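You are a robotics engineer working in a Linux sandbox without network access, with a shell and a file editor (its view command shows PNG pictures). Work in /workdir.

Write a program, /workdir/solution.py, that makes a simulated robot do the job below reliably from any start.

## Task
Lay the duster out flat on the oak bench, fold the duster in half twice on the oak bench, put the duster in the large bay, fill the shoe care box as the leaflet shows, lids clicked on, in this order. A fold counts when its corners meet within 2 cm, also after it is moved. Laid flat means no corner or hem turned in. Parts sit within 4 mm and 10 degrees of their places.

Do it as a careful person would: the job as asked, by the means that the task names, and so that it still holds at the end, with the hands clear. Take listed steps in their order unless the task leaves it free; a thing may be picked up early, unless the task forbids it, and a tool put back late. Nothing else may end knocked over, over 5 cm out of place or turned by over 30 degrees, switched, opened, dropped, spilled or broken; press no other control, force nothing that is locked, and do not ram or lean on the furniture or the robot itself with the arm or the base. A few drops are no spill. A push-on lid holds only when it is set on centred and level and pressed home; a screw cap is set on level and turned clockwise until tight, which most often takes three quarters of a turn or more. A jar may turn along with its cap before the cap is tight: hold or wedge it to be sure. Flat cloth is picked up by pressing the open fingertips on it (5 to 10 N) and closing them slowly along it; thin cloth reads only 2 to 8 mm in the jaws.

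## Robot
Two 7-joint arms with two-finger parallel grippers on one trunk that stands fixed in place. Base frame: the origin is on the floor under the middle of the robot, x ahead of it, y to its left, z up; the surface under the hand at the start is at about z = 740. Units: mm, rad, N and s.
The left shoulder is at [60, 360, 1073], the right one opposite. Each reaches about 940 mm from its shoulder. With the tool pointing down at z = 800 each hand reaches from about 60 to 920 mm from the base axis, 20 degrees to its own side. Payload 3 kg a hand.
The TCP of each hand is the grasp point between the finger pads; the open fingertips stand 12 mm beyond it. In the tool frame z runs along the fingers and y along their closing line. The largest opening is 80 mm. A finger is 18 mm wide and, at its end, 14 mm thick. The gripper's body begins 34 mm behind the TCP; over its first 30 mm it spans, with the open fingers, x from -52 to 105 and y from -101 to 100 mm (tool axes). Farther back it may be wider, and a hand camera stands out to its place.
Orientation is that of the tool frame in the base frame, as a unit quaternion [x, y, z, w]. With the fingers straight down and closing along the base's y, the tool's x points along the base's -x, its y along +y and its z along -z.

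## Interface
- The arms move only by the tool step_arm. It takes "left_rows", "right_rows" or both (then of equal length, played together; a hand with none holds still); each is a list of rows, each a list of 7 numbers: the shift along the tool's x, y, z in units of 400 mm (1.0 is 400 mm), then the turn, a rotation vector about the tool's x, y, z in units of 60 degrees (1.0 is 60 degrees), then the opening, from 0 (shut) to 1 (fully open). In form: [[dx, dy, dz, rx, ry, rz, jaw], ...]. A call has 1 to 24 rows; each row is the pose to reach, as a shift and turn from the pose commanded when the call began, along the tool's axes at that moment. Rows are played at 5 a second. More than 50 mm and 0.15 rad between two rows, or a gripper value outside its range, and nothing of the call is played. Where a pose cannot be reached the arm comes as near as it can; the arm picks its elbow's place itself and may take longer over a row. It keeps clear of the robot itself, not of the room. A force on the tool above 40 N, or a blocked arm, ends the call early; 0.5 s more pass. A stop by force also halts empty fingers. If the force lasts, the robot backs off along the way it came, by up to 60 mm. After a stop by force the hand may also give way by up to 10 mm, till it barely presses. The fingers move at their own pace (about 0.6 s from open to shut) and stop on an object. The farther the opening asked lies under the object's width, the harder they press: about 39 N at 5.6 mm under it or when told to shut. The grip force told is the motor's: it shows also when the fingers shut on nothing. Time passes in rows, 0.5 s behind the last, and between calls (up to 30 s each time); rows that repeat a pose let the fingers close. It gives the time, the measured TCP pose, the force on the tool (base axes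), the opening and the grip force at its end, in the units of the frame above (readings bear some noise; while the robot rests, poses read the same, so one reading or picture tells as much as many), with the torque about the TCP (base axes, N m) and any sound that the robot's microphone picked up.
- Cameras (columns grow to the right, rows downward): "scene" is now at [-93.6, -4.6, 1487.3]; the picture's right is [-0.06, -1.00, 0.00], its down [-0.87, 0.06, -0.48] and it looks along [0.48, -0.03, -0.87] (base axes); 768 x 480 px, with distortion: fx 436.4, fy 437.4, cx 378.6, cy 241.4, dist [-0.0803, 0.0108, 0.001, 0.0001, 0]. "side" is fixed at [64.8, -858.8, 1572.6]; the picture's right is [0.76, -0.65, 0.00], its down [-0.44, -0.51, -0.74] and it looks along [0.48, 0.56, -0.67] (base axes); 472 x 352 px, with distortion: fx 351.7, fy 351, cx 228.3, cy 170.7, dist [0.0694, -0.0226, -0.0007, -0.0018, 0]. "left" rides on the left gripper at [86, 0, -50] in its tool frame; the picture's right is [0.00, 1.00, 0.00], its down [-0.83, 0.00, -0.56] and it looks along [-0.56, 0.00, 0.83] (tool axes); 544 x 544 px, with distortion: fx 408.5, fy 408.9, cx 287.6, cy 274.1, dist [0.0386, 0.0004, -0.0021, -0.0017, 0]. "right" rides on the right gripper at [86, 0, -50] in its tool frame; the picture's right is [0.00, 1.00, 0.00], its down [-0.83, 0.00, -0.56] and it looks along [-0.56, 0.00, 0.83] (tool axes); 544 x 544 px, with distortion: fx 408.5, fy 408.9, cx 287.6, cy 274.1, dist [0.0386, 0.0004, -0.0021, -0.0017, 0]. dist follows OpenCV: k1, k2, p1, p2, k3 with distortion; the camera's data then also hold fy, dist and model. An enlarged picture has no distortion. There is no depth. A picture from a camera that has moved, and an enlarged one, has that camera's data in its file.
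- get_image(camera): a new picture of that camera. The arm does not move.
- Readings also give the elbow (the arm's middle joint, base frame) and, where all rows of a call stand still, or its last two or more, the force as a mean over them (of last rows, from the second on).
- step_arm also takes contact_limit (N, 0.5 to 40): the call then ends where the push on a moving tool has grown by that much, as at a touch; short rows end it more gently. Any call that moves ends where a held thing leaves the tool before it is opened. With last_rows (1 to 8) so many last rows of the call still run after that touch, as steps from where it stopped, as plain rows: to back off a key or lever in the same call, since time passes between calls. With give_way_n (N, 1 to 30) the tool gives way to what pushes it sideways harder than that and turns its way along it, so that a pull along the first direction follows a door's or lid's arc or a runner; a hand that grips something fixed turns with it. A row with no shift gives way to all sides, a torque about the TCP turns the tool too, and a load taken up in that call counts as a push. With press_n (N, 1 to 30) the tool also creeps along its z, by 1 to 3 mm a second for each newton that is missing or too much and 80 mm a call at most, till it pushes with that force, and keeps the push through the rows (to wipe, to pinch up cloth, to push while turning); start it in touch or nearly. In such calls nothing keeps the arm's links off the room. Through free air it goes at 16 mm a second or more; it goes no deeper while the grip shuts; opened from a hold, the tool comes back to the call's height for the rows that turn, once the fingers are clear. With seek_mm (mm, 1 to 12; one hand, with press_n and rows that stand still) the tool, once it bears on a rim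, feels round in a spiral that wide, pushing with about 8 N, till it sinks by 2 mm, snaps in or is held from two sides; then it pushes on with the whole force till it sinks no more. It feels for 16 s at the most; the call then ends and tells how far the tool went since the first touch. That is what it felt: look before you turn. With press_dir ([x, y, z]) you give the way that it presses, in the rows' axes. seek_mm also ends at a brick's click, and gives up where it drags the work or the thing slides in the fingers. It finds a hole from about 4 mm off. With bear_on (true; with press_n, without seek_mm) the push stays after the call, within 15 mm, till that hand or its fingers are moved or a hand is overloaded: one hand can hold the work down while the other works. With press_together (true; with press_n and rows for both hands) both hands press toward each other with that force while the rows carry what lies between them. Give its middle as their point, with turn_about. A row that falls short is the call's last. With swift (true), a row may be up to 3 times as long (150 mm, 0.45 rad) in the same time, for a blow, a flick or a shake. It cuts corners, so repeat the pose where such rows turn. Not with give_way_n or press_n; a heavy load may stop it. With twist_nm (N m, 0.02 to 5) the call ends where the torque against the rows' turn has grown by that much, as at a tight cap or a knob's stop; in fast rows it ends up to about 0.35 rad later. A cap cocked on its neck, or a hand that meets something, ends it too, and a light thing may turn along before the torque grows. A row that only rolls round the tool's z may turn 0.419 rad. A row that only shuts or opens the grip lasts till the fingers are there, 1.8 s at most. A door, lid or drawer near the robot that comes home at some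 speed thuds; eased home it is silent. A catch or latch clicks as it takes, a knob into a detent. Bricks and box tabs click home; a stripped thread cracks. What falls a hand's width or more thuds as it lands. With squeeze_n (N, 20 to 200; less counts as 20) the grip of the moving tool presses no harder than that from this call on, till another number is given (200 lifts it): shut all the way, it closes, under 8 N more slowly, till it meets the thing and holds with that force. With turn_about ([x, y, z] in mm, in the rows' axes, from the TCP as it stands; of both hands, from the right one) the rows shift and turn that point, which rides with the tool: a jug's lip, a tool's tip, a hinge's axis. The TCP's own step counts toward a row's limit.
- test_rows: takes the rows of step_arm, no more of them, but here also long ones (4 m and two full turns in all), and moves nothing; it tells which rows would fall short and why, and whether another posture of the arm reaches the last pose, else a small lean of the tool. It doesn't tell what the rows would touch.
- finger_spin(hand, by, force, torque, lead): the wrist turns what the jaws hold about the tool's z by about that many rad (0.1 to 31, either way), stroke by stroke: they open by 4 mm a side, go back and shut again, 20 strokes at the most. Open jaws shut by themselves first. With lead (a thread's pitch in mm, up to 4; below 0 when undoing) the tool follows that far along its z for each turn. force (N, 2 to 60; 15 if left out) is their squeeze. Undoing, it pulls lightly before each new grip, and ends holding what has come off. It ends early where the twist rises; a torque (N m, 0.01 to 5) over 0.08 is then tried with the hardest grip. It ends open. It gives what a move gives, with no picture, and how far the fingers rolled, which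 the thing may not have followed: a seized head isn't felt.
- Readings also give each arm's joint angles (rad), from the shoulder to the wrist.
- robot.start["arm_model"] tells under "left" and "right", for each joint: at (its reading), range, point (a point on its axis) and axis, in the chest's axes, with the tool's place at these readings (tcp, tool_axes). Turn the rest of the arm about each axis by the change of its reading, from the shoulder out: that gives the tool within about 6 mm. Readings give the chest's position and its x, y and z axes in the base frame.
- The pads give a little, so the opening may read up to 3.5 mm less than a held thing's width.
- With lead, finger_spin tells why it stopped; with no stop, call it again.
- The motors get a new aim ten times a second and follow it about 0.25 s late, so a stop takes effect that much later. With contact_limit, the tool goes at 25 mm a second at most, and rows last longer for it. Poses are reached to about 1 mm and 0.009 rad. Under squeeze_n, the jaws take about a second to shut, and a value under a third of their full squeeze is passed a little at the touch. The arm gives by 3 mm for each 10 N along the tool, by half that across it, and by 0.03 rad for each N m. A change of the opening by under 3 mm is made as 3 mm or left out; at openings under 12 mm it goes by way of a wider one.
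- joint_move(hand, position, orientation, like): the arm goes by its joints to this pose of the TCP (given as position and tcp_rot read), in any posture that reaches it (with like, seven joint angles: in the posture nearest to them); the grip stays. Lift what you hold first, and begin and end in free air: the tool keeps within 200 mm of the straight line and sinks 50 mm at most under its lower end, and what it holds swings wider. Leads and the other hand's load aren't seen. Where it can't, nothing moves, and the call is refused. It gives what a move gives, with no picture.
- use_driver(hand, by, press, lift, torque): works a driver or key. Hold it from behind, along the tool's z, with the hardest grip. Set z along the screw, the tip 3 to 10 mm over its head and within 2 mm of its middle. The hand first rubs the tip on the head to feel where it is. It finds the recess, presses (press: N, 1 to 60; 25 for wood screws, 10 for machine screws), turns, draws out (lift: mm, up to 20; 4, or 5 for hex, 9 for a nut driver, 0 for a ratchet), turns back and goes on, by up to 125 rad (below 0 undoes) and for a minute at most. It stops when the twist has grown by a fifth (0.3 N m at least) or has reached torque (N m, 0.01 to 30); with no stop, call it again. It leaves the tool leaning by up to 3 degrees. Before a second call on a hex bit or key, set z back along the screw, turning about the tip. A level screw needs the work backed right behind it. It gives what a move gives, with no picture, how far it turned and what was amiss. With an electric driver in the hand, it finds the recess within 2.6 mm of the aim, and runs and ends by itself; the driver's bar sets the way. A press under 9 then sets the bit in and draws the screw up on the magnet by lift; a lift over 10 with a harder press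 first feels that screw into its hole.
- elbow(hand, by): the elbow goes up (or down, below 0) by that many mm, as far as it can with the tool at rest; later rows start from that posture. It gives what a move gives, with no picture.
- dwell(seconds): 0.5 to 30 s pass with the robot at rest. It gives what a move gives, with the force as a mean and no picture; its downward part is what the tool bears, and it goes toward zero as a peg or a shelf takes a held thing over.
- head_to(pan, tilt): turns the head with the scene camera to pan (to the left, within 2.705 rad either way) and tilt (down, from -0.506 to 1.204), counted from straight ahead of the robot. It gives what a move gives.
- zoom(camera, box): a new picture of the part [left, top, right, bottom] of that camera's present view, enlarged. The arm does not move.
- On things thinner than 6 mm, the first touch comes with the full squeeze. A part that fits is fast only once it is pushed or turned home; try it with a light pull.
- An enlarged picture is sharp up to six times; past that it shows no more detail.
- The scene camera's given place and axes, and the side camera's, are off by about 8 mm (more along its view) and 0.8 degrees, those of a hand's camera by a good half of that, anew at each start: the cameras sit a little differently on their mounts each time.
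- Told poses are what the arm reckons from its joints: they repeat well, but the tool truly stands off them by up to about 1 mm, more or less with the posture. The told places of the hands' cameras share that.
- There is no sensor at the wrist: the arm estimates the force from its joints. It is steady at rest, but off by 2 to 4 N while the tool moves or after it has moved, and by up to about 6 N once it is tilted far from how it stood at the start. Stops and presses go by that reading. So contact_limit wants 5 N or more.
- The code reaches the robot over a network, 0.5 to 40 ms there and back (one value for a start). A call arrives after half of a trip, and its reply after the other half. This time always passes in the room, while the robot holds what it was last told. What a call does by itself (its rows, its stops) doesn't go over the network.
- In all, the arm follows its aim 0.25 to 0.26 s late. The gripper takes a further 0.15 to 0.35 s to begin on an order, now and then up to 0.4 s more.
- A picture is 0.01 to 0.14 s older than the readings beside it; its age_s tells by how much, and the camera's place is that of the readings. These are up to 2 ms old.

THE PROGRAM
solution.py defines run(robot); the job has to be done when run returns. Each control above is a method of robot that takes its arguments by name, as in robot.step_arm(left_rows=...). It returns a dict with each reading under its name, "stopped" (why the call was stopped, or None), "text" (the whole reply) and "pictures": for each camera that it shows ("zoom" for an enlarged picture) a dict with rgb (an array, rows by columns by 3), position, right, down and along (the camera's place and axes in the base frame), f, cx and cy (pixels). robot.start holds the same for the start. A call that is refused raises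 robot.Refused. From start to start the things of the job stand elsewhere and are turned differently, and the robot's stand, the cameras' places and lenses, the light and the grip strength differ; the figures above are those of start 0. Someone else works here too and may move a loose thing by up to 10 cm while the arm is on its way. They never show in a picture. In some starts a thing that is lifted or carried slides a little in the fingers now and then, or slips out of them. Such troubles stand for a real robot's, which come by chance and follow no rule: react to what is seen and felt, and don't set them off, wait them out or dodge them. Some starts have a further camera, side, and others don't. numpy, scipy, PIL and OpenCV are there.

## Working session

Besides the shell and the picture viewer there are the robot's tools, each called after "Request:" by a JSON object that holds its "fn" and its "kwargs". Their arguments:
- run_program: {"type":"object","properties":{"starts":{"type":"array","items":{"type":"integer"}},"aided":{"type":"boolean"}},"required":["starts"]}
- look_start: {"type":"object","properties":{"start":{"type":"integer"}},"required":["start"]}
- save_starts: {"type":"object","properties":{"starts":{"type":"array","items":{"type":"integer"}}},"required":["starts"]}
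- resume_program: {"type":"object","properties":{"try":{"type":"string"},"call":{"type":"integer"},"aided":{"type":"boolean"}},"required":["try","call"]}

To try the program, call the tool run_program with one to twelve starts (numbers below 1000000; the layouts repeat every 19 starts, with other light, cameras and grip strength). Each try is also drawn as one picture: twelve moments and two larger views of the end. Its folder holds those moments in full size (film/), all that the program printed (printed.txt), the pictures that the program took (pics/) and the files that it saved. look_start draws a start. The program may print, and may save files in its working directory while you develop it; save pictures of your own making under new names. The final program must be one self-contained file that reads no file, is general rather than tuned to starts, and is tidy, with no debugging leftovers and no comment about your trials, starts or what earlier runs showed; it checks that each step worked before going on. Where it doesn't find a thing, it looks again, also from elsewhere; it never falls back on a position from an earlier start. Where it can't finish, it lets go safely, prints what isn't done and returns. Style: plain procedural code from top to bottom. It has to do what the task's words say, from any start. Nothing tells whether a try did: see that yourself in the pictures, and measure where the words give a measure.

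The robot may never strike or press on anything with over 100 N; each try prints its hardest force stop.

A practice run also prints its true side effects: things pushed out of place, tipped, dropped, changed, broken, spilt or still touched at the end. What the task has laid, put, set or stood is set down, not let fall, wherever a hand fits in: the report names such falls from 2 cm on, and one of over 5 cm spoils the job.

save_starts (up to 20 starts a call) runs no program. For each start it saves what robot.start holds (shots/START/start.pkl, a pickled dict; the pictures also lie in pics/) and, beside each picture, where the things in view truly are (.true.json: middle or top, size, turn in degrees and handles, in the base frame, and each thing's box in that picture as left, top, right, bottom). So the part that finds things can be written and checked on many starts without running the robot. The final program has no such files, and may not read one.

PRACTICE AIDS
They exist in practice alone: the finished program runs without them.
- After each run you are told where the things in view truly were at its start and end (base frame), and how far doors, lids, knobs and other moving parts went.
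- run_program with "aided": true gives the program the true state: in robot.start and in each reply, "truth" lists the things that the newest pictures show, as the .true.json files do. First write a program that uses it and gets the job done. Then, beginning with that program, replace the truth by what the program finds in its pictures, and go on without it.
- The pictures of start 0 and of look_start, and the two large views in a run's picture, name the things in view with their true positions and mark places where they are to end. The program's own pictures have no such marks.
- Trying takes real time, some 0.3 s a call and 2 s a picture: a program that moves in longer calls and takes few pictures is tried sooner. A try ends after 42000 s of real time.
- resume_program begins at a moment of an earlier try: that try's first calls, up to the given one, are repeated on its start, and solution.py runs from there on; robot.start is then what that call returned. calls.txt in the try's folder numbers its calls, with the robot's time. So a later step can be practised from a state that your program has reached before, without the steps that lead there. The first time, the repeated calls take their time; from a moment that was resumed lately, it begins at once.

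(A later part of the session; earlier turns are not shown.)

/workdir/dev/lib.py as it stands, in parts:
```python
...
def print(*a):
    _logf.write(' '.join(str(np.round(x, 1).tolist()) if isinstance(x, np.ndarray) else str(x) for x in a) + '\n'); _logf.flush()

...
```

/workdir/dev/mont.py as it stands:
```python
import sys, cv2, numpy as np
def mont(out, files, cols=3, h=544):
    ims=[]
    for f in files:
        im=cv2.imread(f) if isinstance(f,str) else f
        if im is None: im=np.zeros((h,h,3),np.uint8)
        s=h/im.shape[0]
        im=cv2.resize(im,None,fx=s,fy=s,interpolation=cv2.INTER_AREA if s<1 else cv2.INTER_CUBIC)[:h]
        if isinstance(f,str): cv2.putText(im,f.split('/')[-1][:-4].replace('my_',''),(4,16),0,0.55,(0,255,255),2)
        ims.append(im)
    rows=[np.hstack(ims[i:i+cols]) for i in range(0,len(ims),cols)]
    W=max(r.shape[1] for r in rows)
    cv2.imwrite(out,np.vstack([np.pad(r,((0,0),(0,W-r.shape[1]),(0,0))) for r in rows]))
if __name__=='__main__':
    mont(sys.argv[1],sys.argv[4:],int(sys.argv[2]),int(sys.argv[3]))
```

Request:
{"fn": "run_program", "kwargs": {"starts": [2,3,4,5,10,13,17,18], "aided": true}}

```text
start 2: the program ran to its end; ended at 102 s after 47 calls; force stops 0; side effects: none; picture: runs/018_start2/film.png
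truly, at the start (base frame, mm): duster middle [539.0, 62.0, 758.0], its own corners [[604.0, -27.0, 757.0], [549.0, 26.0, 741.0], [464.0, 79.0, 741.0], [502.0, -36.0, 746.0]], 27% lying open; oak bench top [745.0, 38.0, 740.0], turned -90.0 degrees; large bay top [617.0, -260.0, 748.0], turned -98.0 degrees; shoe care box middle [679.0, -268.0, 758.0], turned -98.0 degrees; polish tin middle [560.0, 293.0, 755.0], turned -90.0 degrees; polish tin middle [560.0, 443.0, 755.0], turned -90.0 degrees; polish tin middle [560.0, 368.0, 755.0], turned -90.0 degrees; polish dauber middle [775.0, 388.0, 790.0], turned -90.0 degrees; polish dauber middle [775.0, 448.0, 790.0], turned -90.0 degrees; shining brush middle [718.0, 328.0, 763.0], turned -90.0 degrees; polish lid middle [645.0, 368.0, 750.0], turned -90.0 degrees; polish lid middle [645.0, 293.0, 750.0], turned -90.0 degrees; polish lid middle [645.0, 443.0, 750.0], turned -90.0 degrees; shoe care leaflet middle [875.0, 38.0, 873.0], turned -90.0 degrees
truly, at the end (base frame, mm): duster middle [455.0, -22.0, 745.0], its own corners [[376.0, -90.0, 742.0], [397.0, -95.0, 744.0], [395.0, -95.0, 743.0], [388.0, -78.0, 758.0]], 27% lying open; oak bench top [745.0, 38.0, 740.0], turned -90.0 degrees; large bay top [617.0, -260.0, 748.0], turned -98.0 degrees; shoe care box middle [679.0, -268.0, 758.0], turned -98.0 degrees; polish tin middle [560.0, 293.0, 755.0], turned -90.0 degrees; polish tin middle [560.0, 443.0, 755.0], turned -90.0 degrees; polish tin middle [560.0, 368.0, 755.0], turned -90.0 degrees; polish dauber middle [775.0, 388.0, 790.0], turned -90.0 degrees; polish dauber middle [775.0, 448.0, 790.0], turned -90.0 degrees; shining brush middle [718.0, 328.0, 763.0], turned -90.0 degrees; polish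 lid middle [645.0, 368.0, 750.0], turned -90.0 degrees; polish lid middle [645.0, 293.0, 750.0], turned -90.0 degrees; polish lid middle [645.0, 443.0, 750.0], turned -90.0 degrees; polish tray middle [660.0, 368.0, 756.0], turned -90.0 degrees; yellow t-shirt middle [842.0, 649.0, 772.0], its own corners (two of the hem, then the upper outer ends) [[921.0, 653.0, 741.0], [849.0, 645.0, 741.0], [793.0, 748.0, 741.0], [896.0, 572.0, 741.0]], the middle of its top edge [758.0, 672.0, 745.0], 20% lying open

start 3: the program ran to its end; ended at 67 s after 33 calls; force stops 0; side effects: sc cloth is still touched; picture: runs/018_start3/film.png
truly, at the start (base frame, mm): duster middle [539.0, -38.0, 758.0], its own corners [[604.0, -127.0, 757.0], [549.0, -74.0, 741.0], [464.0, -21.0, 741.0], [502.0, -136.0, 746.0]], 27% lying open; oak bench top [745.0, -62.0, 740.0], turned -90.0 degrees; large bay top [568.0, -354.0, 748.0], turned -105.0 degrees; shoe care box middle [629.0, -370.0, 758.0], turned -105.0 degrees; polish tin middle [574.0, 218.0, 755.0], turned -91.0 degrees; polish tin middle [576.0, 368.0, 755.0], turned -91.0 degrees; polish tin middle [575.0, 293.0, 755.0], turned -91.0 degrees; polish dauber middle [790.0, 310.0, 790.0], turned -91.0 degrees; polish dauber middle [791.0, 370.0, 790.0], turned -91.0 degrees; shining brush middle [733.0, 251.0, 763.0], turned -91.0 degrees; polish lid middle [660.0, 292.0, 750.0], turned -91.0 degrees; polish lid middle [659.0, 217.0, 750.0], turned -91.0 degrees; polish lid middle [661.0, 367.0, 750.0], turned -91.0 degrees; polish tray middle [675.0, 292.0, 756.0], turned -91.0 degrees; shoe care leaflet middle [875.0, -62.0, 873.0], turned -90.0 degrees
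truly, at the end (base frame, mm): duster middle [538.0, -41.0, 770.0], its own corners [[679.0, 1.0, 845.0], [395.0, -18.0, 846.0], [401.0, -165.0, 747.0], [684.0, -127.0, 741.0]], 57% lying open; oak bench top [745.0, -62.0, 740.0], turned -90.0 degrees; large bay top [568.0, -354.0, 748.0], turned -105.0 degrees; shoe care box middle [629.0, -370.0, 758.0], turned -105.0 degrees; polish tin middle [574.0, 218.0, 755.0], turned -91.0 degrees; polish tin middle [576.0, 368.0, 755.0], turned -91.0 degrees; polish tin middle [575.0, 293.0, 755.0], turned -91.0 degrees; polish dauber middle [790.0, 310.0, 790.0], turned -91.0 degrees; polish dauber middle [791.0, 370.0, 790.0], turned -91.0 degrees; shining brush middle [733.0, 251.0, 763.0], turned -91.0 degrees; polish lid middle [660.0, 292.0, 750.0], turned -91.0 degrees; polish lid middle [659.0, 217.0, 750.0], turned -91.0 degrees; polish lid middle [661.0, 367.0, 750.0], turned -91.0 degrees; shoe care leaflet middle [875.0, -62.0, 873.0], turned -90.0 degrees; polish tray middle [675.0, 292.0, 756.0], turned -91.0 degrees

start 4: the program ran to its end; ended at 72 s after 37 calls; force stops 0; side effects: sc cloth is still touched; picture: runs/018_start4/film.png
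truly, at the start (base frame, mm): duster middle [489.0, 12.0, 758.0], its own corners [[554.0, -77.0, 757.0], [499.0, -24.0, 741.0], [414.0, 29.0, 741.0], [452.0, -86.0, 746.0]], 27% lying open; oak bench top [695.0, -12.0, 740.0], turned -90.0 degrees; large bay top [537.0, -342.0, 748.0], turned -97.0 degrees; shoe care box middle [599.0, -350.0, 758.0], turned -97.0 degrees; polish tin middle [510.0, 244.0, 755.0], turned -90.0 degrees; polish tin middle [510.0, 394.0, 755.0], turned -90.0 degrees; polish tin middle [510.0, 319.0, 755.0], turned -90.0 degrees; polish dauber middle [725.0, 339.0, 790.0], turned -90.0 degrees; polish dauber middle [725.0, 399.0, 790.0], turned -90.0 degrees; shining brush middle [668.0, 279.0, 763.0], turned -90.0 degrees; polish lid middle [595.0, 319.0, 750.0], turned -90.0 degrees; polish lid middle [595.0, 244.0, 750.0], turned -90.0 degrees; polish lid middle [595.0, 394.0, 750.0], turned -90.0 degrees; polish tray middle [610.0, 319.0, 756.0], turned -90.0 degrees; shoe care leaflet middle [825.0, -12.0, 873.0], turned -90.0 degrees
truly, at the end (base frame, mm): duster middle [522.0, 15.0, 742.0], its own corners [[641.0, 154.0, 741.0], [380.0, 158.0, 741.0], [379.0, -137.0, 746.0], [656.0, -122.0, 743.0]], 95% lying open; oak bench top [695.0, -12.0, 740.0], turned -90.0 degrees; large bay top [537.0, -342.0, 748.0], turned -97.0 degrees; shoe care box middle [599.0, -350.0, 758.0], turned -97.0 degrees; polish tin middle [510.0, 244.0, 755.0], turned -90.0 degrees; polish tin middle [510.0, 394.0, 755.0], turned -90.0 degrees; polish tin middle [510.0, 319.0, 755.0], turned -90.0 degrees; polish dauber middle [725.0, 339.0, 790.0], turned -90.0 degrees; polish dauber middle [725.0, 399.0, 790.0], turned -90.0 degrees;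 shining brush middle [668.0, 279.0, 763.0], turned -90.0 degrees; polish lid middle [595.0, 319.0, 750.0], turned -90.0 degrees; polish lid middle [595.0, 244.0, 750.0], turned -90.0 degrees; polish lid middle [595.0, 394.0, 750.0], turned -90.0 degrees; polish tray middle [610.0, 319.0, 756.0], turned -90.0 degrees; shoe care leaflet middle [825.0, -12.0, 873.0], turned -90.0 degrees

start 5: the program ran to its end; ended at 104 s after 47 calls; force stops 0; side effects: none; picture: runs/018_start5/film.png
truly, at the start (base frame, mm): duster middle [489.0, 62.0, 758.0], its own corners [[554.0, -27.0, 757.0], [499.0, 26.0, 741.0], [414.0, 79.0, 741.0], [452.0, -36.0, 746.0]], 27% lying open; oak bench top [695.0, 38.0, 740.0], turned -90.0 degrees; large bay top [540.0, -303.0, 748.0], turned -97.0 degrees; shoe care box middle [602.0, -311.0, 758.0], turned -97.0 degrees; polish tin middle [507.0, 316.0, 755.0], turned -95.0 degrees; polish tin middle [520.0, 466.0, 755.0], turned -95.0 degrees; polish tin middle [513.0, 391.0, 755.0], turned -95.0 degrees; polish dauber middle [729.0, 392.0, 790.0], turned -95.0 degrees; polish dauber middle [734.0, 452.0, 790.0], turned -95.0 degrees; shining brush middle [667.0, 338.0, 763.0], turned -95.0 degrees; polish lid middle [598.0, 384.0, 750.0], turned -95.0 degrees; polish lid middle [591.0, 309.0, 750.0], turned -95.0 degrees; polish lid middle [605.0, 458.0, 750.0], turned -95.0 degrees; polish tray middle [613.0, 382.0, 756.0], turned -95.0 degrees; shoe care leaflet middle [825.0, 38.0, 873.0], turned -90.0 degrees
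truly, at the end (base frame, mm): duster middle [399.0, -27.0, 746.0], its own corners [[349.0, -107.0, 742.0], [357.0, -108.0, 746.0], [348.0, -109.0, 741.0], [356.0, -101.0, 764.0]], 26% lying open; oak bench top [695.0, 38.0, 740.0], turned -90.0 degrees; large bay top [540.0, -303.0, 748.0], turned -97.0 degrees; shoe care box middle [602.0, -311.0, 758.0], turned -97.0 degrees; polish tin middle [507.0, 316.0, 755.0], turned -95.0 degrees; polish tin middle [520.0, 466.0, 755.0], turned -95.0 degrees; polish tin middle [513.0, 391.0, 755.0], turned -95.0 degrees; polish dauber middle [729.0, 392.0, 790.0], turned -95.0 degrees; polish dauber middle [734.0, 452.0, 790.0], turned -95.0 degrees; shining brush middle [667.0, 338.0, 763.0], turned -95.0 degrees; polish lid middle [598.0, 384.0, 750.0], turned -95.0 degrees; polish lid middle [591.0, 309.0, 750.0], turned -95.0 degrees; polish lid middle [605.0, 458.0, 750.0], turned -95.0 degrees; polish tray middle [613.0, 382.0, 756.0], turned -95.0 degrees; yellow t-shirt middle [792.0, 649.0, 772.0], its own corners (two of the hem, then the upper outer ends) [[871.0, 653.0, 741.0], [799.0, 645.0, 741.0], [743.0, 748.0, 741.0], [846.0, 572.0, 741.0]], the middle of its top edge [708.0, 672.0, 745.0], 20% lying open

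start 10: the program ran to its end; ended at 95 s after 53 calls; force stops 0; side effects: sc cloth is still touched; picture: runs/018_start10/film.png
truly, at the start (base frame, mm): duster middle [489.0, 62.0, 758.0], its own corners [[554.0, -27.0, 757.0], [499.0, 26.0, 741.0], [414.0, 79.0, 741.0], [452.0, -36.0, 746.0]], 27% lying open; oak bench top [695.0, 38.0, 740.0], turned -90.0 degrees; large bay top [557.0, -281.0, 748.0], turned -112.0 degrees; shoe care box middle [615.0, -304.0, 758.0], turned -112.0 degrees; polish tin middle [539.0, 320.0, 755.0], turned -92.0 degrees; polish tin middle [545.0, 470.0, 755.0], turned -92.0 degrees; polish tin middle [542.0, 395.0, 755.0], turned -92.0 degrees; polish dauber middle [758.0, 407.0, 790.0], turned -92.0 degrees; polish dauber middle [760.0, 467.0, 790.0], turned -92.0 degrees; shining brush middle [699.0, 349.0, 763.0], turned -92.0 degrees; polish lid middle [627.0, 392.0, 750.0], turned -92.0 degrees; polish lid middle [624.0, 317.0, 750.0], turned -92.0 degrees; polish lid middle [630.0, 467.0, 750.0], turned -92.0 degrees; polish tray middle [642.0, 391.0, 756.0], turned -92.0 degrees; shoe care leaflet middle [825.0, 38.0, 873.0], turned -90.0 degrees
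truly, at the end (base frame, mm): duster middle [504.0, -40.0, 744.0], its own corners [[625.0, -67.0, 754.0], [363.0, -66.0, 745.0], [349.0, -79.0, 744.0], [624.0, -80.0, 758.0]], 41% lying open; oak bench top [695.0, 38.0, 740.0], turned -90.0 degrees; large bay top [557.0, -281.0, 748.0], turned -112.0 degrees; shoe care box middle [615.0, -304.0, 758.0], turned -112.0 degrees; polish tin middle [539.0, 320.0, 755.0], turned -92.0 degrees; polish tin middle [545.0, 470.0, 755.0], turned -92.0 degrees; polish tin middle [542.0, 395.0, 755.0], turned -92.0 degrees; polish dauber middle [758.0, 407.0, 790.0], turned -92.0 degrees; polish dauber middle [760.0, 467.0, 790.0], turned -92.0 degrees; shining brush middle [699.0, 349.0, 763.0], turned -92.0 degrees; polish lid middle [627.0, 392.0, 750.0], turned -92.0 degrees; polish lid middle [624.0, 317.0, 750.0], turned -92.0 degrees; polish lid middle [630.0, 467.0, 750.0], turned -92.0 degrees; shoe care leaflet middle [825.0, 38.0, 873.0], turned -90.0 degrees; polish tray middle [642.0, 391.0, 756.0], turned -92.0 degrees

start 13: the program ran to its end; ended at 90 s after 47 calls; force stops 1, the hardest at 55 N; side effects: none; picture: runs/018_start13/film.png
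truly, at the start (base frame, mm): duster middle [489.0, -38.0, 758.0], its own corners [[554.0, -127.0, 757.0], [499.0, -74.0, 741.0], [414.0, -21.0, 741.0], [452.0, -136.0, 746.0]], 27% lying open; oak bench top [695.0, -62.0, 740.0], turned -90.0 degrees; large bay top [545.0, -414.0, 748.0], turned -86.0 degrees; shoe care box middle [607.0, -409.0, 758.0], turned -86.0 degrees; polish tin middle [508.0, 211.0, 755.0], turned -93.0 degrees; polish tin middle [515.0, 360.0, 755.0], turned -93.0 degrees; polish tin middle [511.0, 285.0, 755.0], turned -93.0 degrees; polish dauber middle [727.0, 296.0, 790.0], turned -93.0 degrees; polish dauber middle [730.0, 356.0, 790.0], turned -93.0 degrees; shining brush middle [667.0, 238.0, 763.0], turned -93.0 degrees; polish lid middle [596.0, 282.0, 750.0], turned -93.0 degrees; polish lid middle [593.0, 207.0, 750.0], turned -93.0 degrees; polish lid middle [600.0, 357.0, 750.0], turned -93.0 degrees; polish tray middle [611.0, 281.0, 756.0], turned -93.0 degrees; shoe care leaflet middle [825.0, -62.0, 873.0], turned -90.0 degrees
truly, at the end (base frame, mm): duster middle [487.0, -92.0, 742.0], its own corners [[632.0, -145.0, 760.0], [349.0, -167.0, 757.0], [347.0, -178.0, 745.0], [639.0, -145.0, 741.0]], 51% lying open; oak bench top [695.0, -62.0, 740.0], turned -90.0 degrees; large bay top [545.0, -414.0, 748.0], turned -86.0 degrees; shoe care box middle [607.0, -409.0, 758.0], turned -86.0 degrees; polish tin middle [508.0, 211.0, 755.0], turned -93.0 degrees; polish tin middle [515.0, 360.0, 755.0], turned -93.0 degrees; polish tin middle [511.0, 285.0, 755.0], turned -93.0 degrees; polish dauber middle [727.0, 296.0, 790.0], turned -93.0 degrees; polish dauber middle [730.0, 356.0, 790.0], turned -93.0 degrees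; shining brush middle [667.0, 238.0, 763.0], turned -93.0 degrees; polish lid middle [596.0, 282.0, 750.0], turned -93.0 degrees; polish lid middle [593.0, 207.0, 750.0], turned -93.0 degrees; polish lid middle [600.0, 357.0, 750.0], turned -93.0 degrees; shoe care leaflet middle [825.0, -62.0, 873.0], turned -90.0 degrees; polish tray middle [611.0, 281.0, 756.0], turned -93.0 degrees

start 17: the program ran to its end; ended at 100 s after 49 calls; force stops 0; side effects: none; picture: runs/018_start17/film.png
truly, at the start (base frame, mm): duster middle [489.0, 12.0, 758.0], its own corners [[554.0, -77.0, 757.0], [499.0, -24.0, 741.0], [414.0, 29.0, 741.0], [452.0, -86.0, 746.0]], 27% lying open; oak bench top [695.0, -12.0, 740.0], turned -90.0 degrees; large bay top [531.0, -337.0, 748.0], turned -99.0 degrees; shoe care box middle [593.0, -347.0, 758.0], turned -99.0 degrees; polish tin middle [540.0, 257.0, 755.0], turned -82.0 degrees; polish tin middle [518.0, 406.0, 755.0], turned -82.0 degrees; polish tin middle [529.0, 331.0, 755.0], turned -82.0 degrees; polish dauber middle [739.0, 382.0, 790.0], turned -82.0 degrees; polish dauber middle [730.0, 442.0, 790.0], turned -82.0 degrees; shining brush middle [691.0, 315.0, 763.0], turned -82.0 degrees; polish lid middle [613.0, 344.0, 750.0], turned -82.0 degrees; polish lid middle [624.0, 269.0, 750.0], turned -82.0 degrees; polish lid middle [602.0, 418.0, 750.0], turned -82.0 degrees; polish tray middle [628.0, 346.0, 756.0], turned -82.0 degrees; shoe care leaflet middle [825.0, -12.0, 873.0], turned -90.0 degrees
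truly, at the end (base frame, mm): duster middle [414.0, -45.0, 744.0], its own corners [[363.0, -124.0, 759.0], [358.0, -123.0, 747.0], [356.0, -125.0, 743.0], [372.0, -119.0, 762.0]], 27% lying open; oak bench top [695.0, -12.0, 740.0], turned -90.0 degrees; large bay top [531.0, -337.0, 748.0], turned -99.0 degrees; shoe care box middle [593.0, -347.0, 758.0], turned -99.0 degrees; polish tin middle [540.0, 257.0, 755.0], turned -82.0 degrees; polish tin middle [518.0, 406.0, 755.0], turned -82.0 degrees; polish tin middle [529.0, 331.0, 755.0], turned -82.0 degrees; polish dauber middle [739.0, 382.0, 790.0], turned -82.0 degrees; polish dauber middle [730.0, 442.0, 790.0], turned -82.0 degrees; shining brush middle [691.0, 315.0, 763.0], turned -82.0 degrees; polish lid middle [613.0, 344.0, 750.0], turned -82.0 degrees; polish lid middle [624.0, 269.0, 750.0], turned -82.0 degrees; polish lid middle [602.0, 418.0, 750.0], turned -82.0 degrees; polish tray middle [628.0, 346.0, 756.0], turned -82.0 degrees; yellow t-shirt middle [792.0, 599.0, 772.0], its own corners (two of the hem, then the upper outer ends) [[871.0, 603.0, 741.0], [799.0, 595.0, 741.0], [743.0, 698.0, 741.0], [846.0, 522.0, 741.0]], the middle of its top edge [708.0, 622.0, 745.0], 20% lying open; shoe care leaflet middle [825.0, -12.0, 873.0], turned -90.0 degrees

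start 18: the program ran to its end; ended at 103 s after 51 calls; force stops 0; side effects: none; picture: runs/018_start18/film.png
truly, at the start (base frame, mm): duster middle [489.0, 62.0, 758.0], its own corners [[554.0, -27.0, 757.0], [499.0, 26.0, 741.0], [414.0, 79.0, 741.0], [452.0, -36.0, 746.0]], 27% lying open; oak bench top [695.0, 38.0, 740.0], turned -90.0 degrees; large bay top [502.0, -258.0, 748.0], turned -100.0 degrees; shoe care box middle [563.0, -268.0, 758.0], turned -100.0 degrees; polish tin middle [516.0, 358.0, 755.0], turned -99.0 degrees; polish tin middle [541.0, 506.0, 755.0], turned -99.0 degrees; polish tin middle [529.0, 432.0, 755.0], turned -99.0 degrees; polish dauber middle [744.0, 416.0, 790.0], turned -99.0 degrees; polish dauber middle [754.0, 476.0, 790.0], turned -99.0 degrees; shining brush middle [678.0, 367.0, 763.0], turned -99.0 degrees; polish lid middle [612.0, 418.0, 750.0], turned -99.0 degrees; polish lid middle [600.0, 344.0, 750.0], turned -99.0 degrees; polish lid middle [625.0, 492.0, 750.0], turned -99.0 degrees; polish tray middle [627.0, 416.0, 756.0], turned -99.0 degrees; shoe care leaflet middle [825.0, 38.0, 873.0], turned -90.0 degrees
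truly, at the end (base frame, mm): duster middle [387.0, -39.0, 746.0], its own corners [[389.0, -103.0, 757.0], [334.0, -112.0, 752.0], [332.0, -116.0, 745.0], [382.0, -100.0, 749.0]], 24% lying open; oak bench top [695.0, 38.0, 740.0], turned -90.0 degrees; large bay top [502.0, -258.0, 748.0], turned -100.0 degrees; shoe care box middle [563.0, -268.0, 758.0], turned -100.0 degrees; polish tin middle [516.0, 358.0, 755.0], turned -99.0 degrees; polish tin middle [541.0, 506.0, 755.0], turned -99.0 degrees; polish tin middle [529.0, 432.0, 755.0], turned -99.0 degrees; polish dauber middle [744.0, 416.0, 790.0], turned -99.0 degrees; polish dauber middle [754.0, 476.0, 790.0], turned -99.0 degrees; shining brush middle [678.0, 367.0, 763.0], turned -99.0 degrees; polish lid middle [612.0, 418.0, 750.0], turned -99.0 degrees; polish lid middle [600.0, 344.0, 750.0], turned -99.0 degrees; polish lid middle [625.0, 492.0, 750.0], turned -99.0 degrees; polish tray middle [627.0, 416.0, 756.0], turned -99.0 degrees; yellow t-shirt middle [792.0, 649.0, 772.0], its own corners (two of the hem, then the upper outer ends) [[871.0, 653.0, 741.0], [799.0, 645.0, 741.0], [743.0, 748.0, 741.0], [846.0, 572.0, 741.0]], the middle of its top edge [708.0, 672.0, 745.0], 20% lying open
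```

```bash
cd /workdir; cat > dev/sum.py <<'EOF'
import re,sys,glob
for d in sorted(glob.glob(f'/workdir/runs/{sys.argv[1]}_start*'), key=lambda s:int(s.split('start')[-1])):
    o=[]
    for l in open(d+'/log.txt'):
        l=l.strip()
        if l.startswith('pinch'): o.append('p'+l.split()[1]+l.split()[3][0]+':'+re.findall(r'open=([\d.]+)',l)[0])
        elif l.startswith('NOTE'):
            if 'as much as was asked' not in l: o.append('N['+l[5:].split('[')[0]+re.sub(r'out of reach, approached as far as the arm can: row \d+','OOR',l.split('[',1)[1])[1:80]+']')
        elif re.match(r'[a-z]\d? t ',l): o.append('<'+l[0]+l.split(']]')[1]+'>') if l[0] not in 'adg' else 0
        elif l.startswith(('File','Traceback','~','^','try:')): pass
        else: o.append(l.replace('.0,',',').replace('.0]',']').replace(', ',','))
    print('==',d.split('start')[-1],' '.join(o))
EOF
python3 dev/sum.py 018;  python3 dev/mont.py tmp/a.png 6 170 $(for k in 2 3 4 5 10 13 17 18; do for n in c f i; do echo runs/018_start$k/my_$n.png; done; done) 2>/dev/null
```

```text
== 2 p0l:1.8 p0r:2.1 span 240 [1.8,2.1] <b 0.93 766.0> p0l:1.8 p0r:1.9 span 214 [1.8,1.9] <c 0.99 753.0> LAY 762 0 [292,290,279,290] p0l:2.4 p0r:2.2 folded [2.4,2.2] <f 0.5 757.0> ERR1 760 [-5,-6,14] [1,9,13] p0l:3.0 p0r:2.6 held [1.3,-14.5,13.2] [0.3,-0.5,-13.8] folded [3,2.6] <i 0.27 765.0> ERR2 11 40 2 768 [[2,0,1],[-19,5,-1],[-7,17,15],[0,0,0]]
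== 3 p0l:1.8 p0r:2.4 span 263 [1.8,2.4] <b 0.96 752.0> p0l:2.1 p0r:2.7 span 262 [2.1,2.5] <c 0.98 754.0> LAY 775 0 [295,290,278,282] p0l:2.5 p0r:2.4 N[67.2 left hand OOR (row 9: the arm would meet the other arm; short by 12.0 mm and 0.] folded [2.5,2.4] release(u,wipe,zw); clear(); c = shot('f') play({h: [(pos(h),rot(h),w)] * 2 + [(at(pos(h) + u * wipe * j / 5,z),rot(h),w) for j in (1,2,3,4,5) if wipe] + [(at(pos(h) + u * wipe,z + dz),rot(h),w) for dz in (20,60,100)] for h in HANDS}) r = g.last = g.robot.step_arm(**{h + '_rows': [row(h,*w) for w in p[i:i + 24]] for h,p in paths.items()},**kw) return self._answer() raise Refused(got["refused"]) Refused: row 3 steps farther than a row can; nothing moved Traceback (most recent call last):
  File "/workdir/dev/sum.py", line 6, in <module>
    if l.startswith('pinch'): o.append('p'+l.split()[1]+l.split()[3][0]+':'+re.findall(r'open=([\d.]+)',l)[0])
                                                        ~~~~~~~~~^^^
IndexError: list index out of range
```

View /workdir/tmp/a.png

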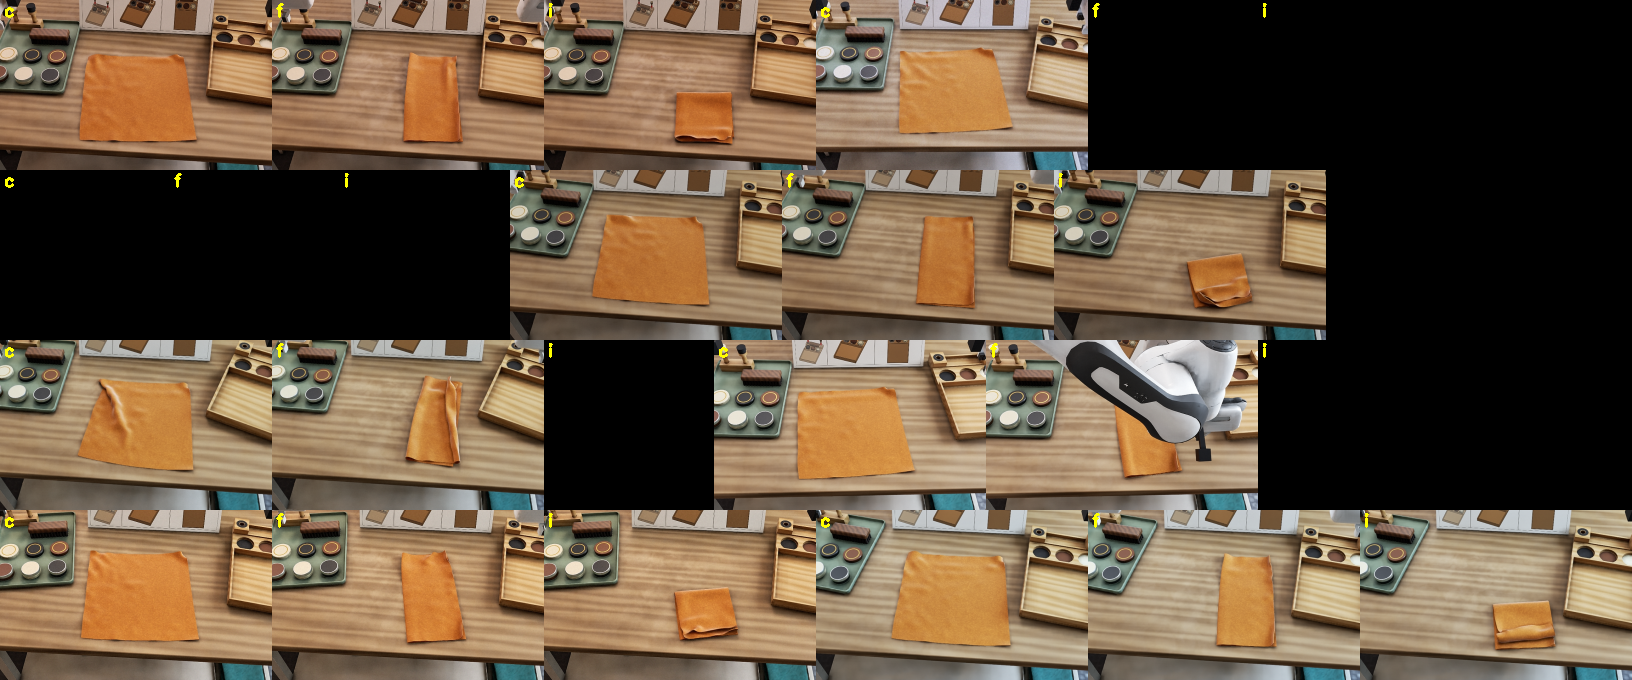

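```bash
cd /workdir && ls && ls dev && cat dev/lib.py
```

```text
dev
pics
runs
shots
solution.py
start0
tmp
base.py
cl.py
cl2.py
e1.py
e2.py
e3.py
e4.py
e5.py
e6.py
e7.py
e8.py
e9.py
lib.py
mock.py
mont.py
q.py
queue.json
sum.py
import numpy as np, cv2, json, pickle, time, os, re
from types import SimpleNamespace
from scipy.spatial.transform import Rotation as Rot

DOWN = Rot.from_quat([0, 1, 0, 0])
HANDS = ('left', 'right')
g = SimpleNamespace()
_logf = open('log.txt', 'w')
def print(*a):
    _logf.write(' '.join(str(np.round(x, 1).tolist()) if isinstance(x, np.ndarray) else str(x) for x in a) + '\n'); _logf.flush()

def setup(robot):
    g.robot, g.last, g.t0 = robot, robot.start, time.time()
    g.jaw = {h: (1.0 if robot.start[h + '_opening'] > 78 else (0.0 if robot.start[h+'_gripper_force']>10 else robot.start[h + '_opening']/80)) for h in HANDS}

def pos(h): return np.array(g.last[h + '_position'], float)
def rot(h): return Rot.from_quat(g.last[h + '_tcp_rot'])
def ori(yaw=0., pitch=0., roll=0.):
    return Rot.from_euler('ZYX', [yaw, -pitch, roll], degrees=True) * DOWN
def unit(a): return np.array([np.cos(np.radians(a)), np.sin(np.radians(a)), 0.])
def angle(v): return float(np.degrees(np.arctan2(v[1], v[0])))
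def wrap(a, c=0., span=360.): return (a - c + span / 2) % span - span / 2 + c
def at(p, z): return np.array([p[0], p[1], z], float)

def row(h, p, R, jaw):
    back = rot(h).inv()
    return [float(v) for v in (*back.apply(np.asarray(p) - pos(h)) / 400, *(back * R).as_rotvec() / np.radians(60), jaw)]

def play(paths, **kw):
    n = max(len(p) for p in paths.values())
    paths = {h: p + [p[-1]] * (n - len(p)) for h, p in paths.items()}
    for i in range(0, n, 24):
        r = g.last = g.robot.step_arm(**{h + '_rows': [row(h, *w) for w in p[i:i + 24]] for h, p in paths.items()}, **kw)
        for h, p in paths.items(): g.jaw[h] = p[i:i + 24][-1][2]
        extra = [l for l in r['text'].split('\n') if not l.startswith(('left_', 'right_', 'time', 'chest', 'head', 'left joints', 'right joints', 'stops so far'))]
        if extra: print('  NOTE', r['time'], [e[:200] for e in extra])
        if r['stopped'] or 'out of reach' in r['text']: break
    return r

def count(p0, R0, p1, R1, step=42., turn=0.135):
    return int(max(1, np.ceil(np.linalg.norm(np.subtract(p1, p0)) / step), np.ceil((R0.inv() * R1).magnitude() / turn)))

def line(p0, R0, p1, R1, jaw, n):
    p0, p1 = np.asarray(p0, float), np.asarray(p1, float)
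    w = (R0.inv() * R1).as_rotvec()
    return [(p0 + (p1 - p0) * k / n, R0 * Rot.from_rotvec(w * k / n), jaw) for k in range(1, n + 1)]

def go(ways, step=42., **kw):
    """ways: hand -> list of (p, R, jaw), None = as before"""
    now = {h: (pos(h), rot(h), g.jaw[h]) for h in ways}
    paths = {h: [] for h in ways}
    for k in range(len(next(iter(ways.values())))):
        to = {h: tuple(now[h][i] if v is None else v for i, v in enumerate(ways[h][k])) for h in ways}
        n = max(count(*now[h][:2], *to[h][:2], step) for h in ways)
        for h in ways: paths[h] += line(*now[h][:2], *to[h], n)
        now = to
    return play(paths, **kw)

def move(h, p=None, R=None, jaw=None, **kw): return go({h: [(p, R, jaw)]}, **kw)

def keep(name, pic, truth=None):
    d = dict(pic); d['truth'] = truth; d['state'] = {k: v for k, v in g.last.items() if k not in ('pictures', 'truth', 'text', 'arm_model')}
    pickle.dump(d, open(f'my_{name}.pkl', 'wb'))
    cv2.imwrite(f'my_{name}.png', pic['rgb'][:, :, ::-1])
def snap(cam, name):
    r = g.robot.get_image(camera=cam); keep(name, r['pictures'][cam], r.get('truth')); return r
def zoom(cam, box, name):
    r = g.robot.zoom(camera=cam, box=[float(b) for b in box]); keep(name, r['pictures']['zoom'], r.get('truth')); return r
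def project(pic, P):
    P = np.atleast_2d(np.asarray(P, float)) - pic['position']
    c = np.stack([P @ pic['right'], P @ pic['down'], P @ pic['along']], 1)
    x, y = c[:, 0] / c[:, 2], c[:, 1] / c[:, 2]
    if 'dist' in pic:
        k1, k2, p1, p2, k3 = pic['dist']
        r2 = x * x + y * y
        k = 1 + k1 * r2 + k2 * r2 ** 2 + k3 * r2 ** 3
        x, y = x * k + 2 * p1 * x * y + p2 * (r2 + 2 * x * x), y * k + p1 * (r2 + 2 * y * y) + 2 * p2 * x * y
    return np.stack([pic['f'] * x + pic['cx'], pic.get('fy', pic['f']) * y + pic['cy']], 1)
def zoom_at(cam, pic, P, half, name):
    u, v = project(pic, P)[0]
    H, W = pic['rgb'].shape[:2]
    hw, hh = half * W / H, half
    u = np.clip(u, hw, W - hw); v = np.clip(v, hh, H - hh)
    return zoom(cam, [u - hw, v - hh, u + hw, v + hh], name)
def thing(r, name):
    t = r['truth']; t = t['things'] if isinstance(t, dict) else t
    return [x for x in t if x['name'] == name]
def brief(h):
    r = g.last
    return f"t={r['time']} {h} pos={r[h+'_position']} F={r[h+'_contact_force']} open={r[h+'_opening']} grip={r[h+'_gripper_force']}"
def shot(name, P=None, half=None):
    P = g.focus if P is None else P
    half = half or 230 * g.scene['f'] / np.linalg.norm(np.subtract(P, g.scene['position']))
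    r = zoom_at('scene', g.scene, P, half, name)
    d = thing(r, 'duster')
    if not d: d = thing(g.robot.get_image(camera='scene'), 'duster')
    if not d: print(name, 'hidden'); return None
    c = np.array(d[0]['own_corners'])
    print(name, 't', g.last['time'], 'real', round(time.time() - g.t0), c.astype(int).tolist(), d[0]['lies_open'], d[0]['top_z'])
    return c
def startno():
    m = re.search(r'start(\d+)', os.getcwd())
    return int(m.group(1)) if m else int(os.environ.get('MOCK', 0))
def look(h, P, name, dist=330, yaw=0., pitch=-34.):
    R = ori(yaw, pitch)
    move(h, np.asarray(P) - R.apply([-0.56, 0, 0.83]) * dist - R.apply([86, 0, -50]), R)
    return snap(h, name)
def park():
    go({'left': [([480, 330, 1000], ori(), None)], 'right': [([480, -380, 1000], ori(), None)]})
# layout table for experiments only: Bx, By, y of the box's nearest corner, y of the tray's edge
LAY = []
for B, bx, by, byaw, tr in [((645,-62),550,-412,-96,377),((745,-162),608,-490,-82,352),((745,38),679,-268,-98,355),((745,-62),629,-370,-105,354),((695,-12),599,-350,-97,331),((695,38),602,-311,-97,344),((645,-12),535,-346,-121,357),((645,-62),522,-345,-117,367),((645,-62),505,-391,-102,358),((695,38),609,-296,-121,366),((695,38),615,-304,-112,353),((645,-112),534,-382,-117,355),((645,-162),515,-475,-115,351),((695,-62),607,-409,-86,343),((645,-62),560,-389,-91,361),((795,-12),664,-274,-112,365),((645,-62),519,-372,-97,347),((695,-12),593,-347,-99,340),((695,38),563,-268,-100,375)]:
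    a = np.radians(byaw + 90)
    LAY.append((B[0], B[1], by + 160 * abs(np.sin(a)) + 105 * np.cos(a), B[1] + tr - 120, bx, by, byaw))
```

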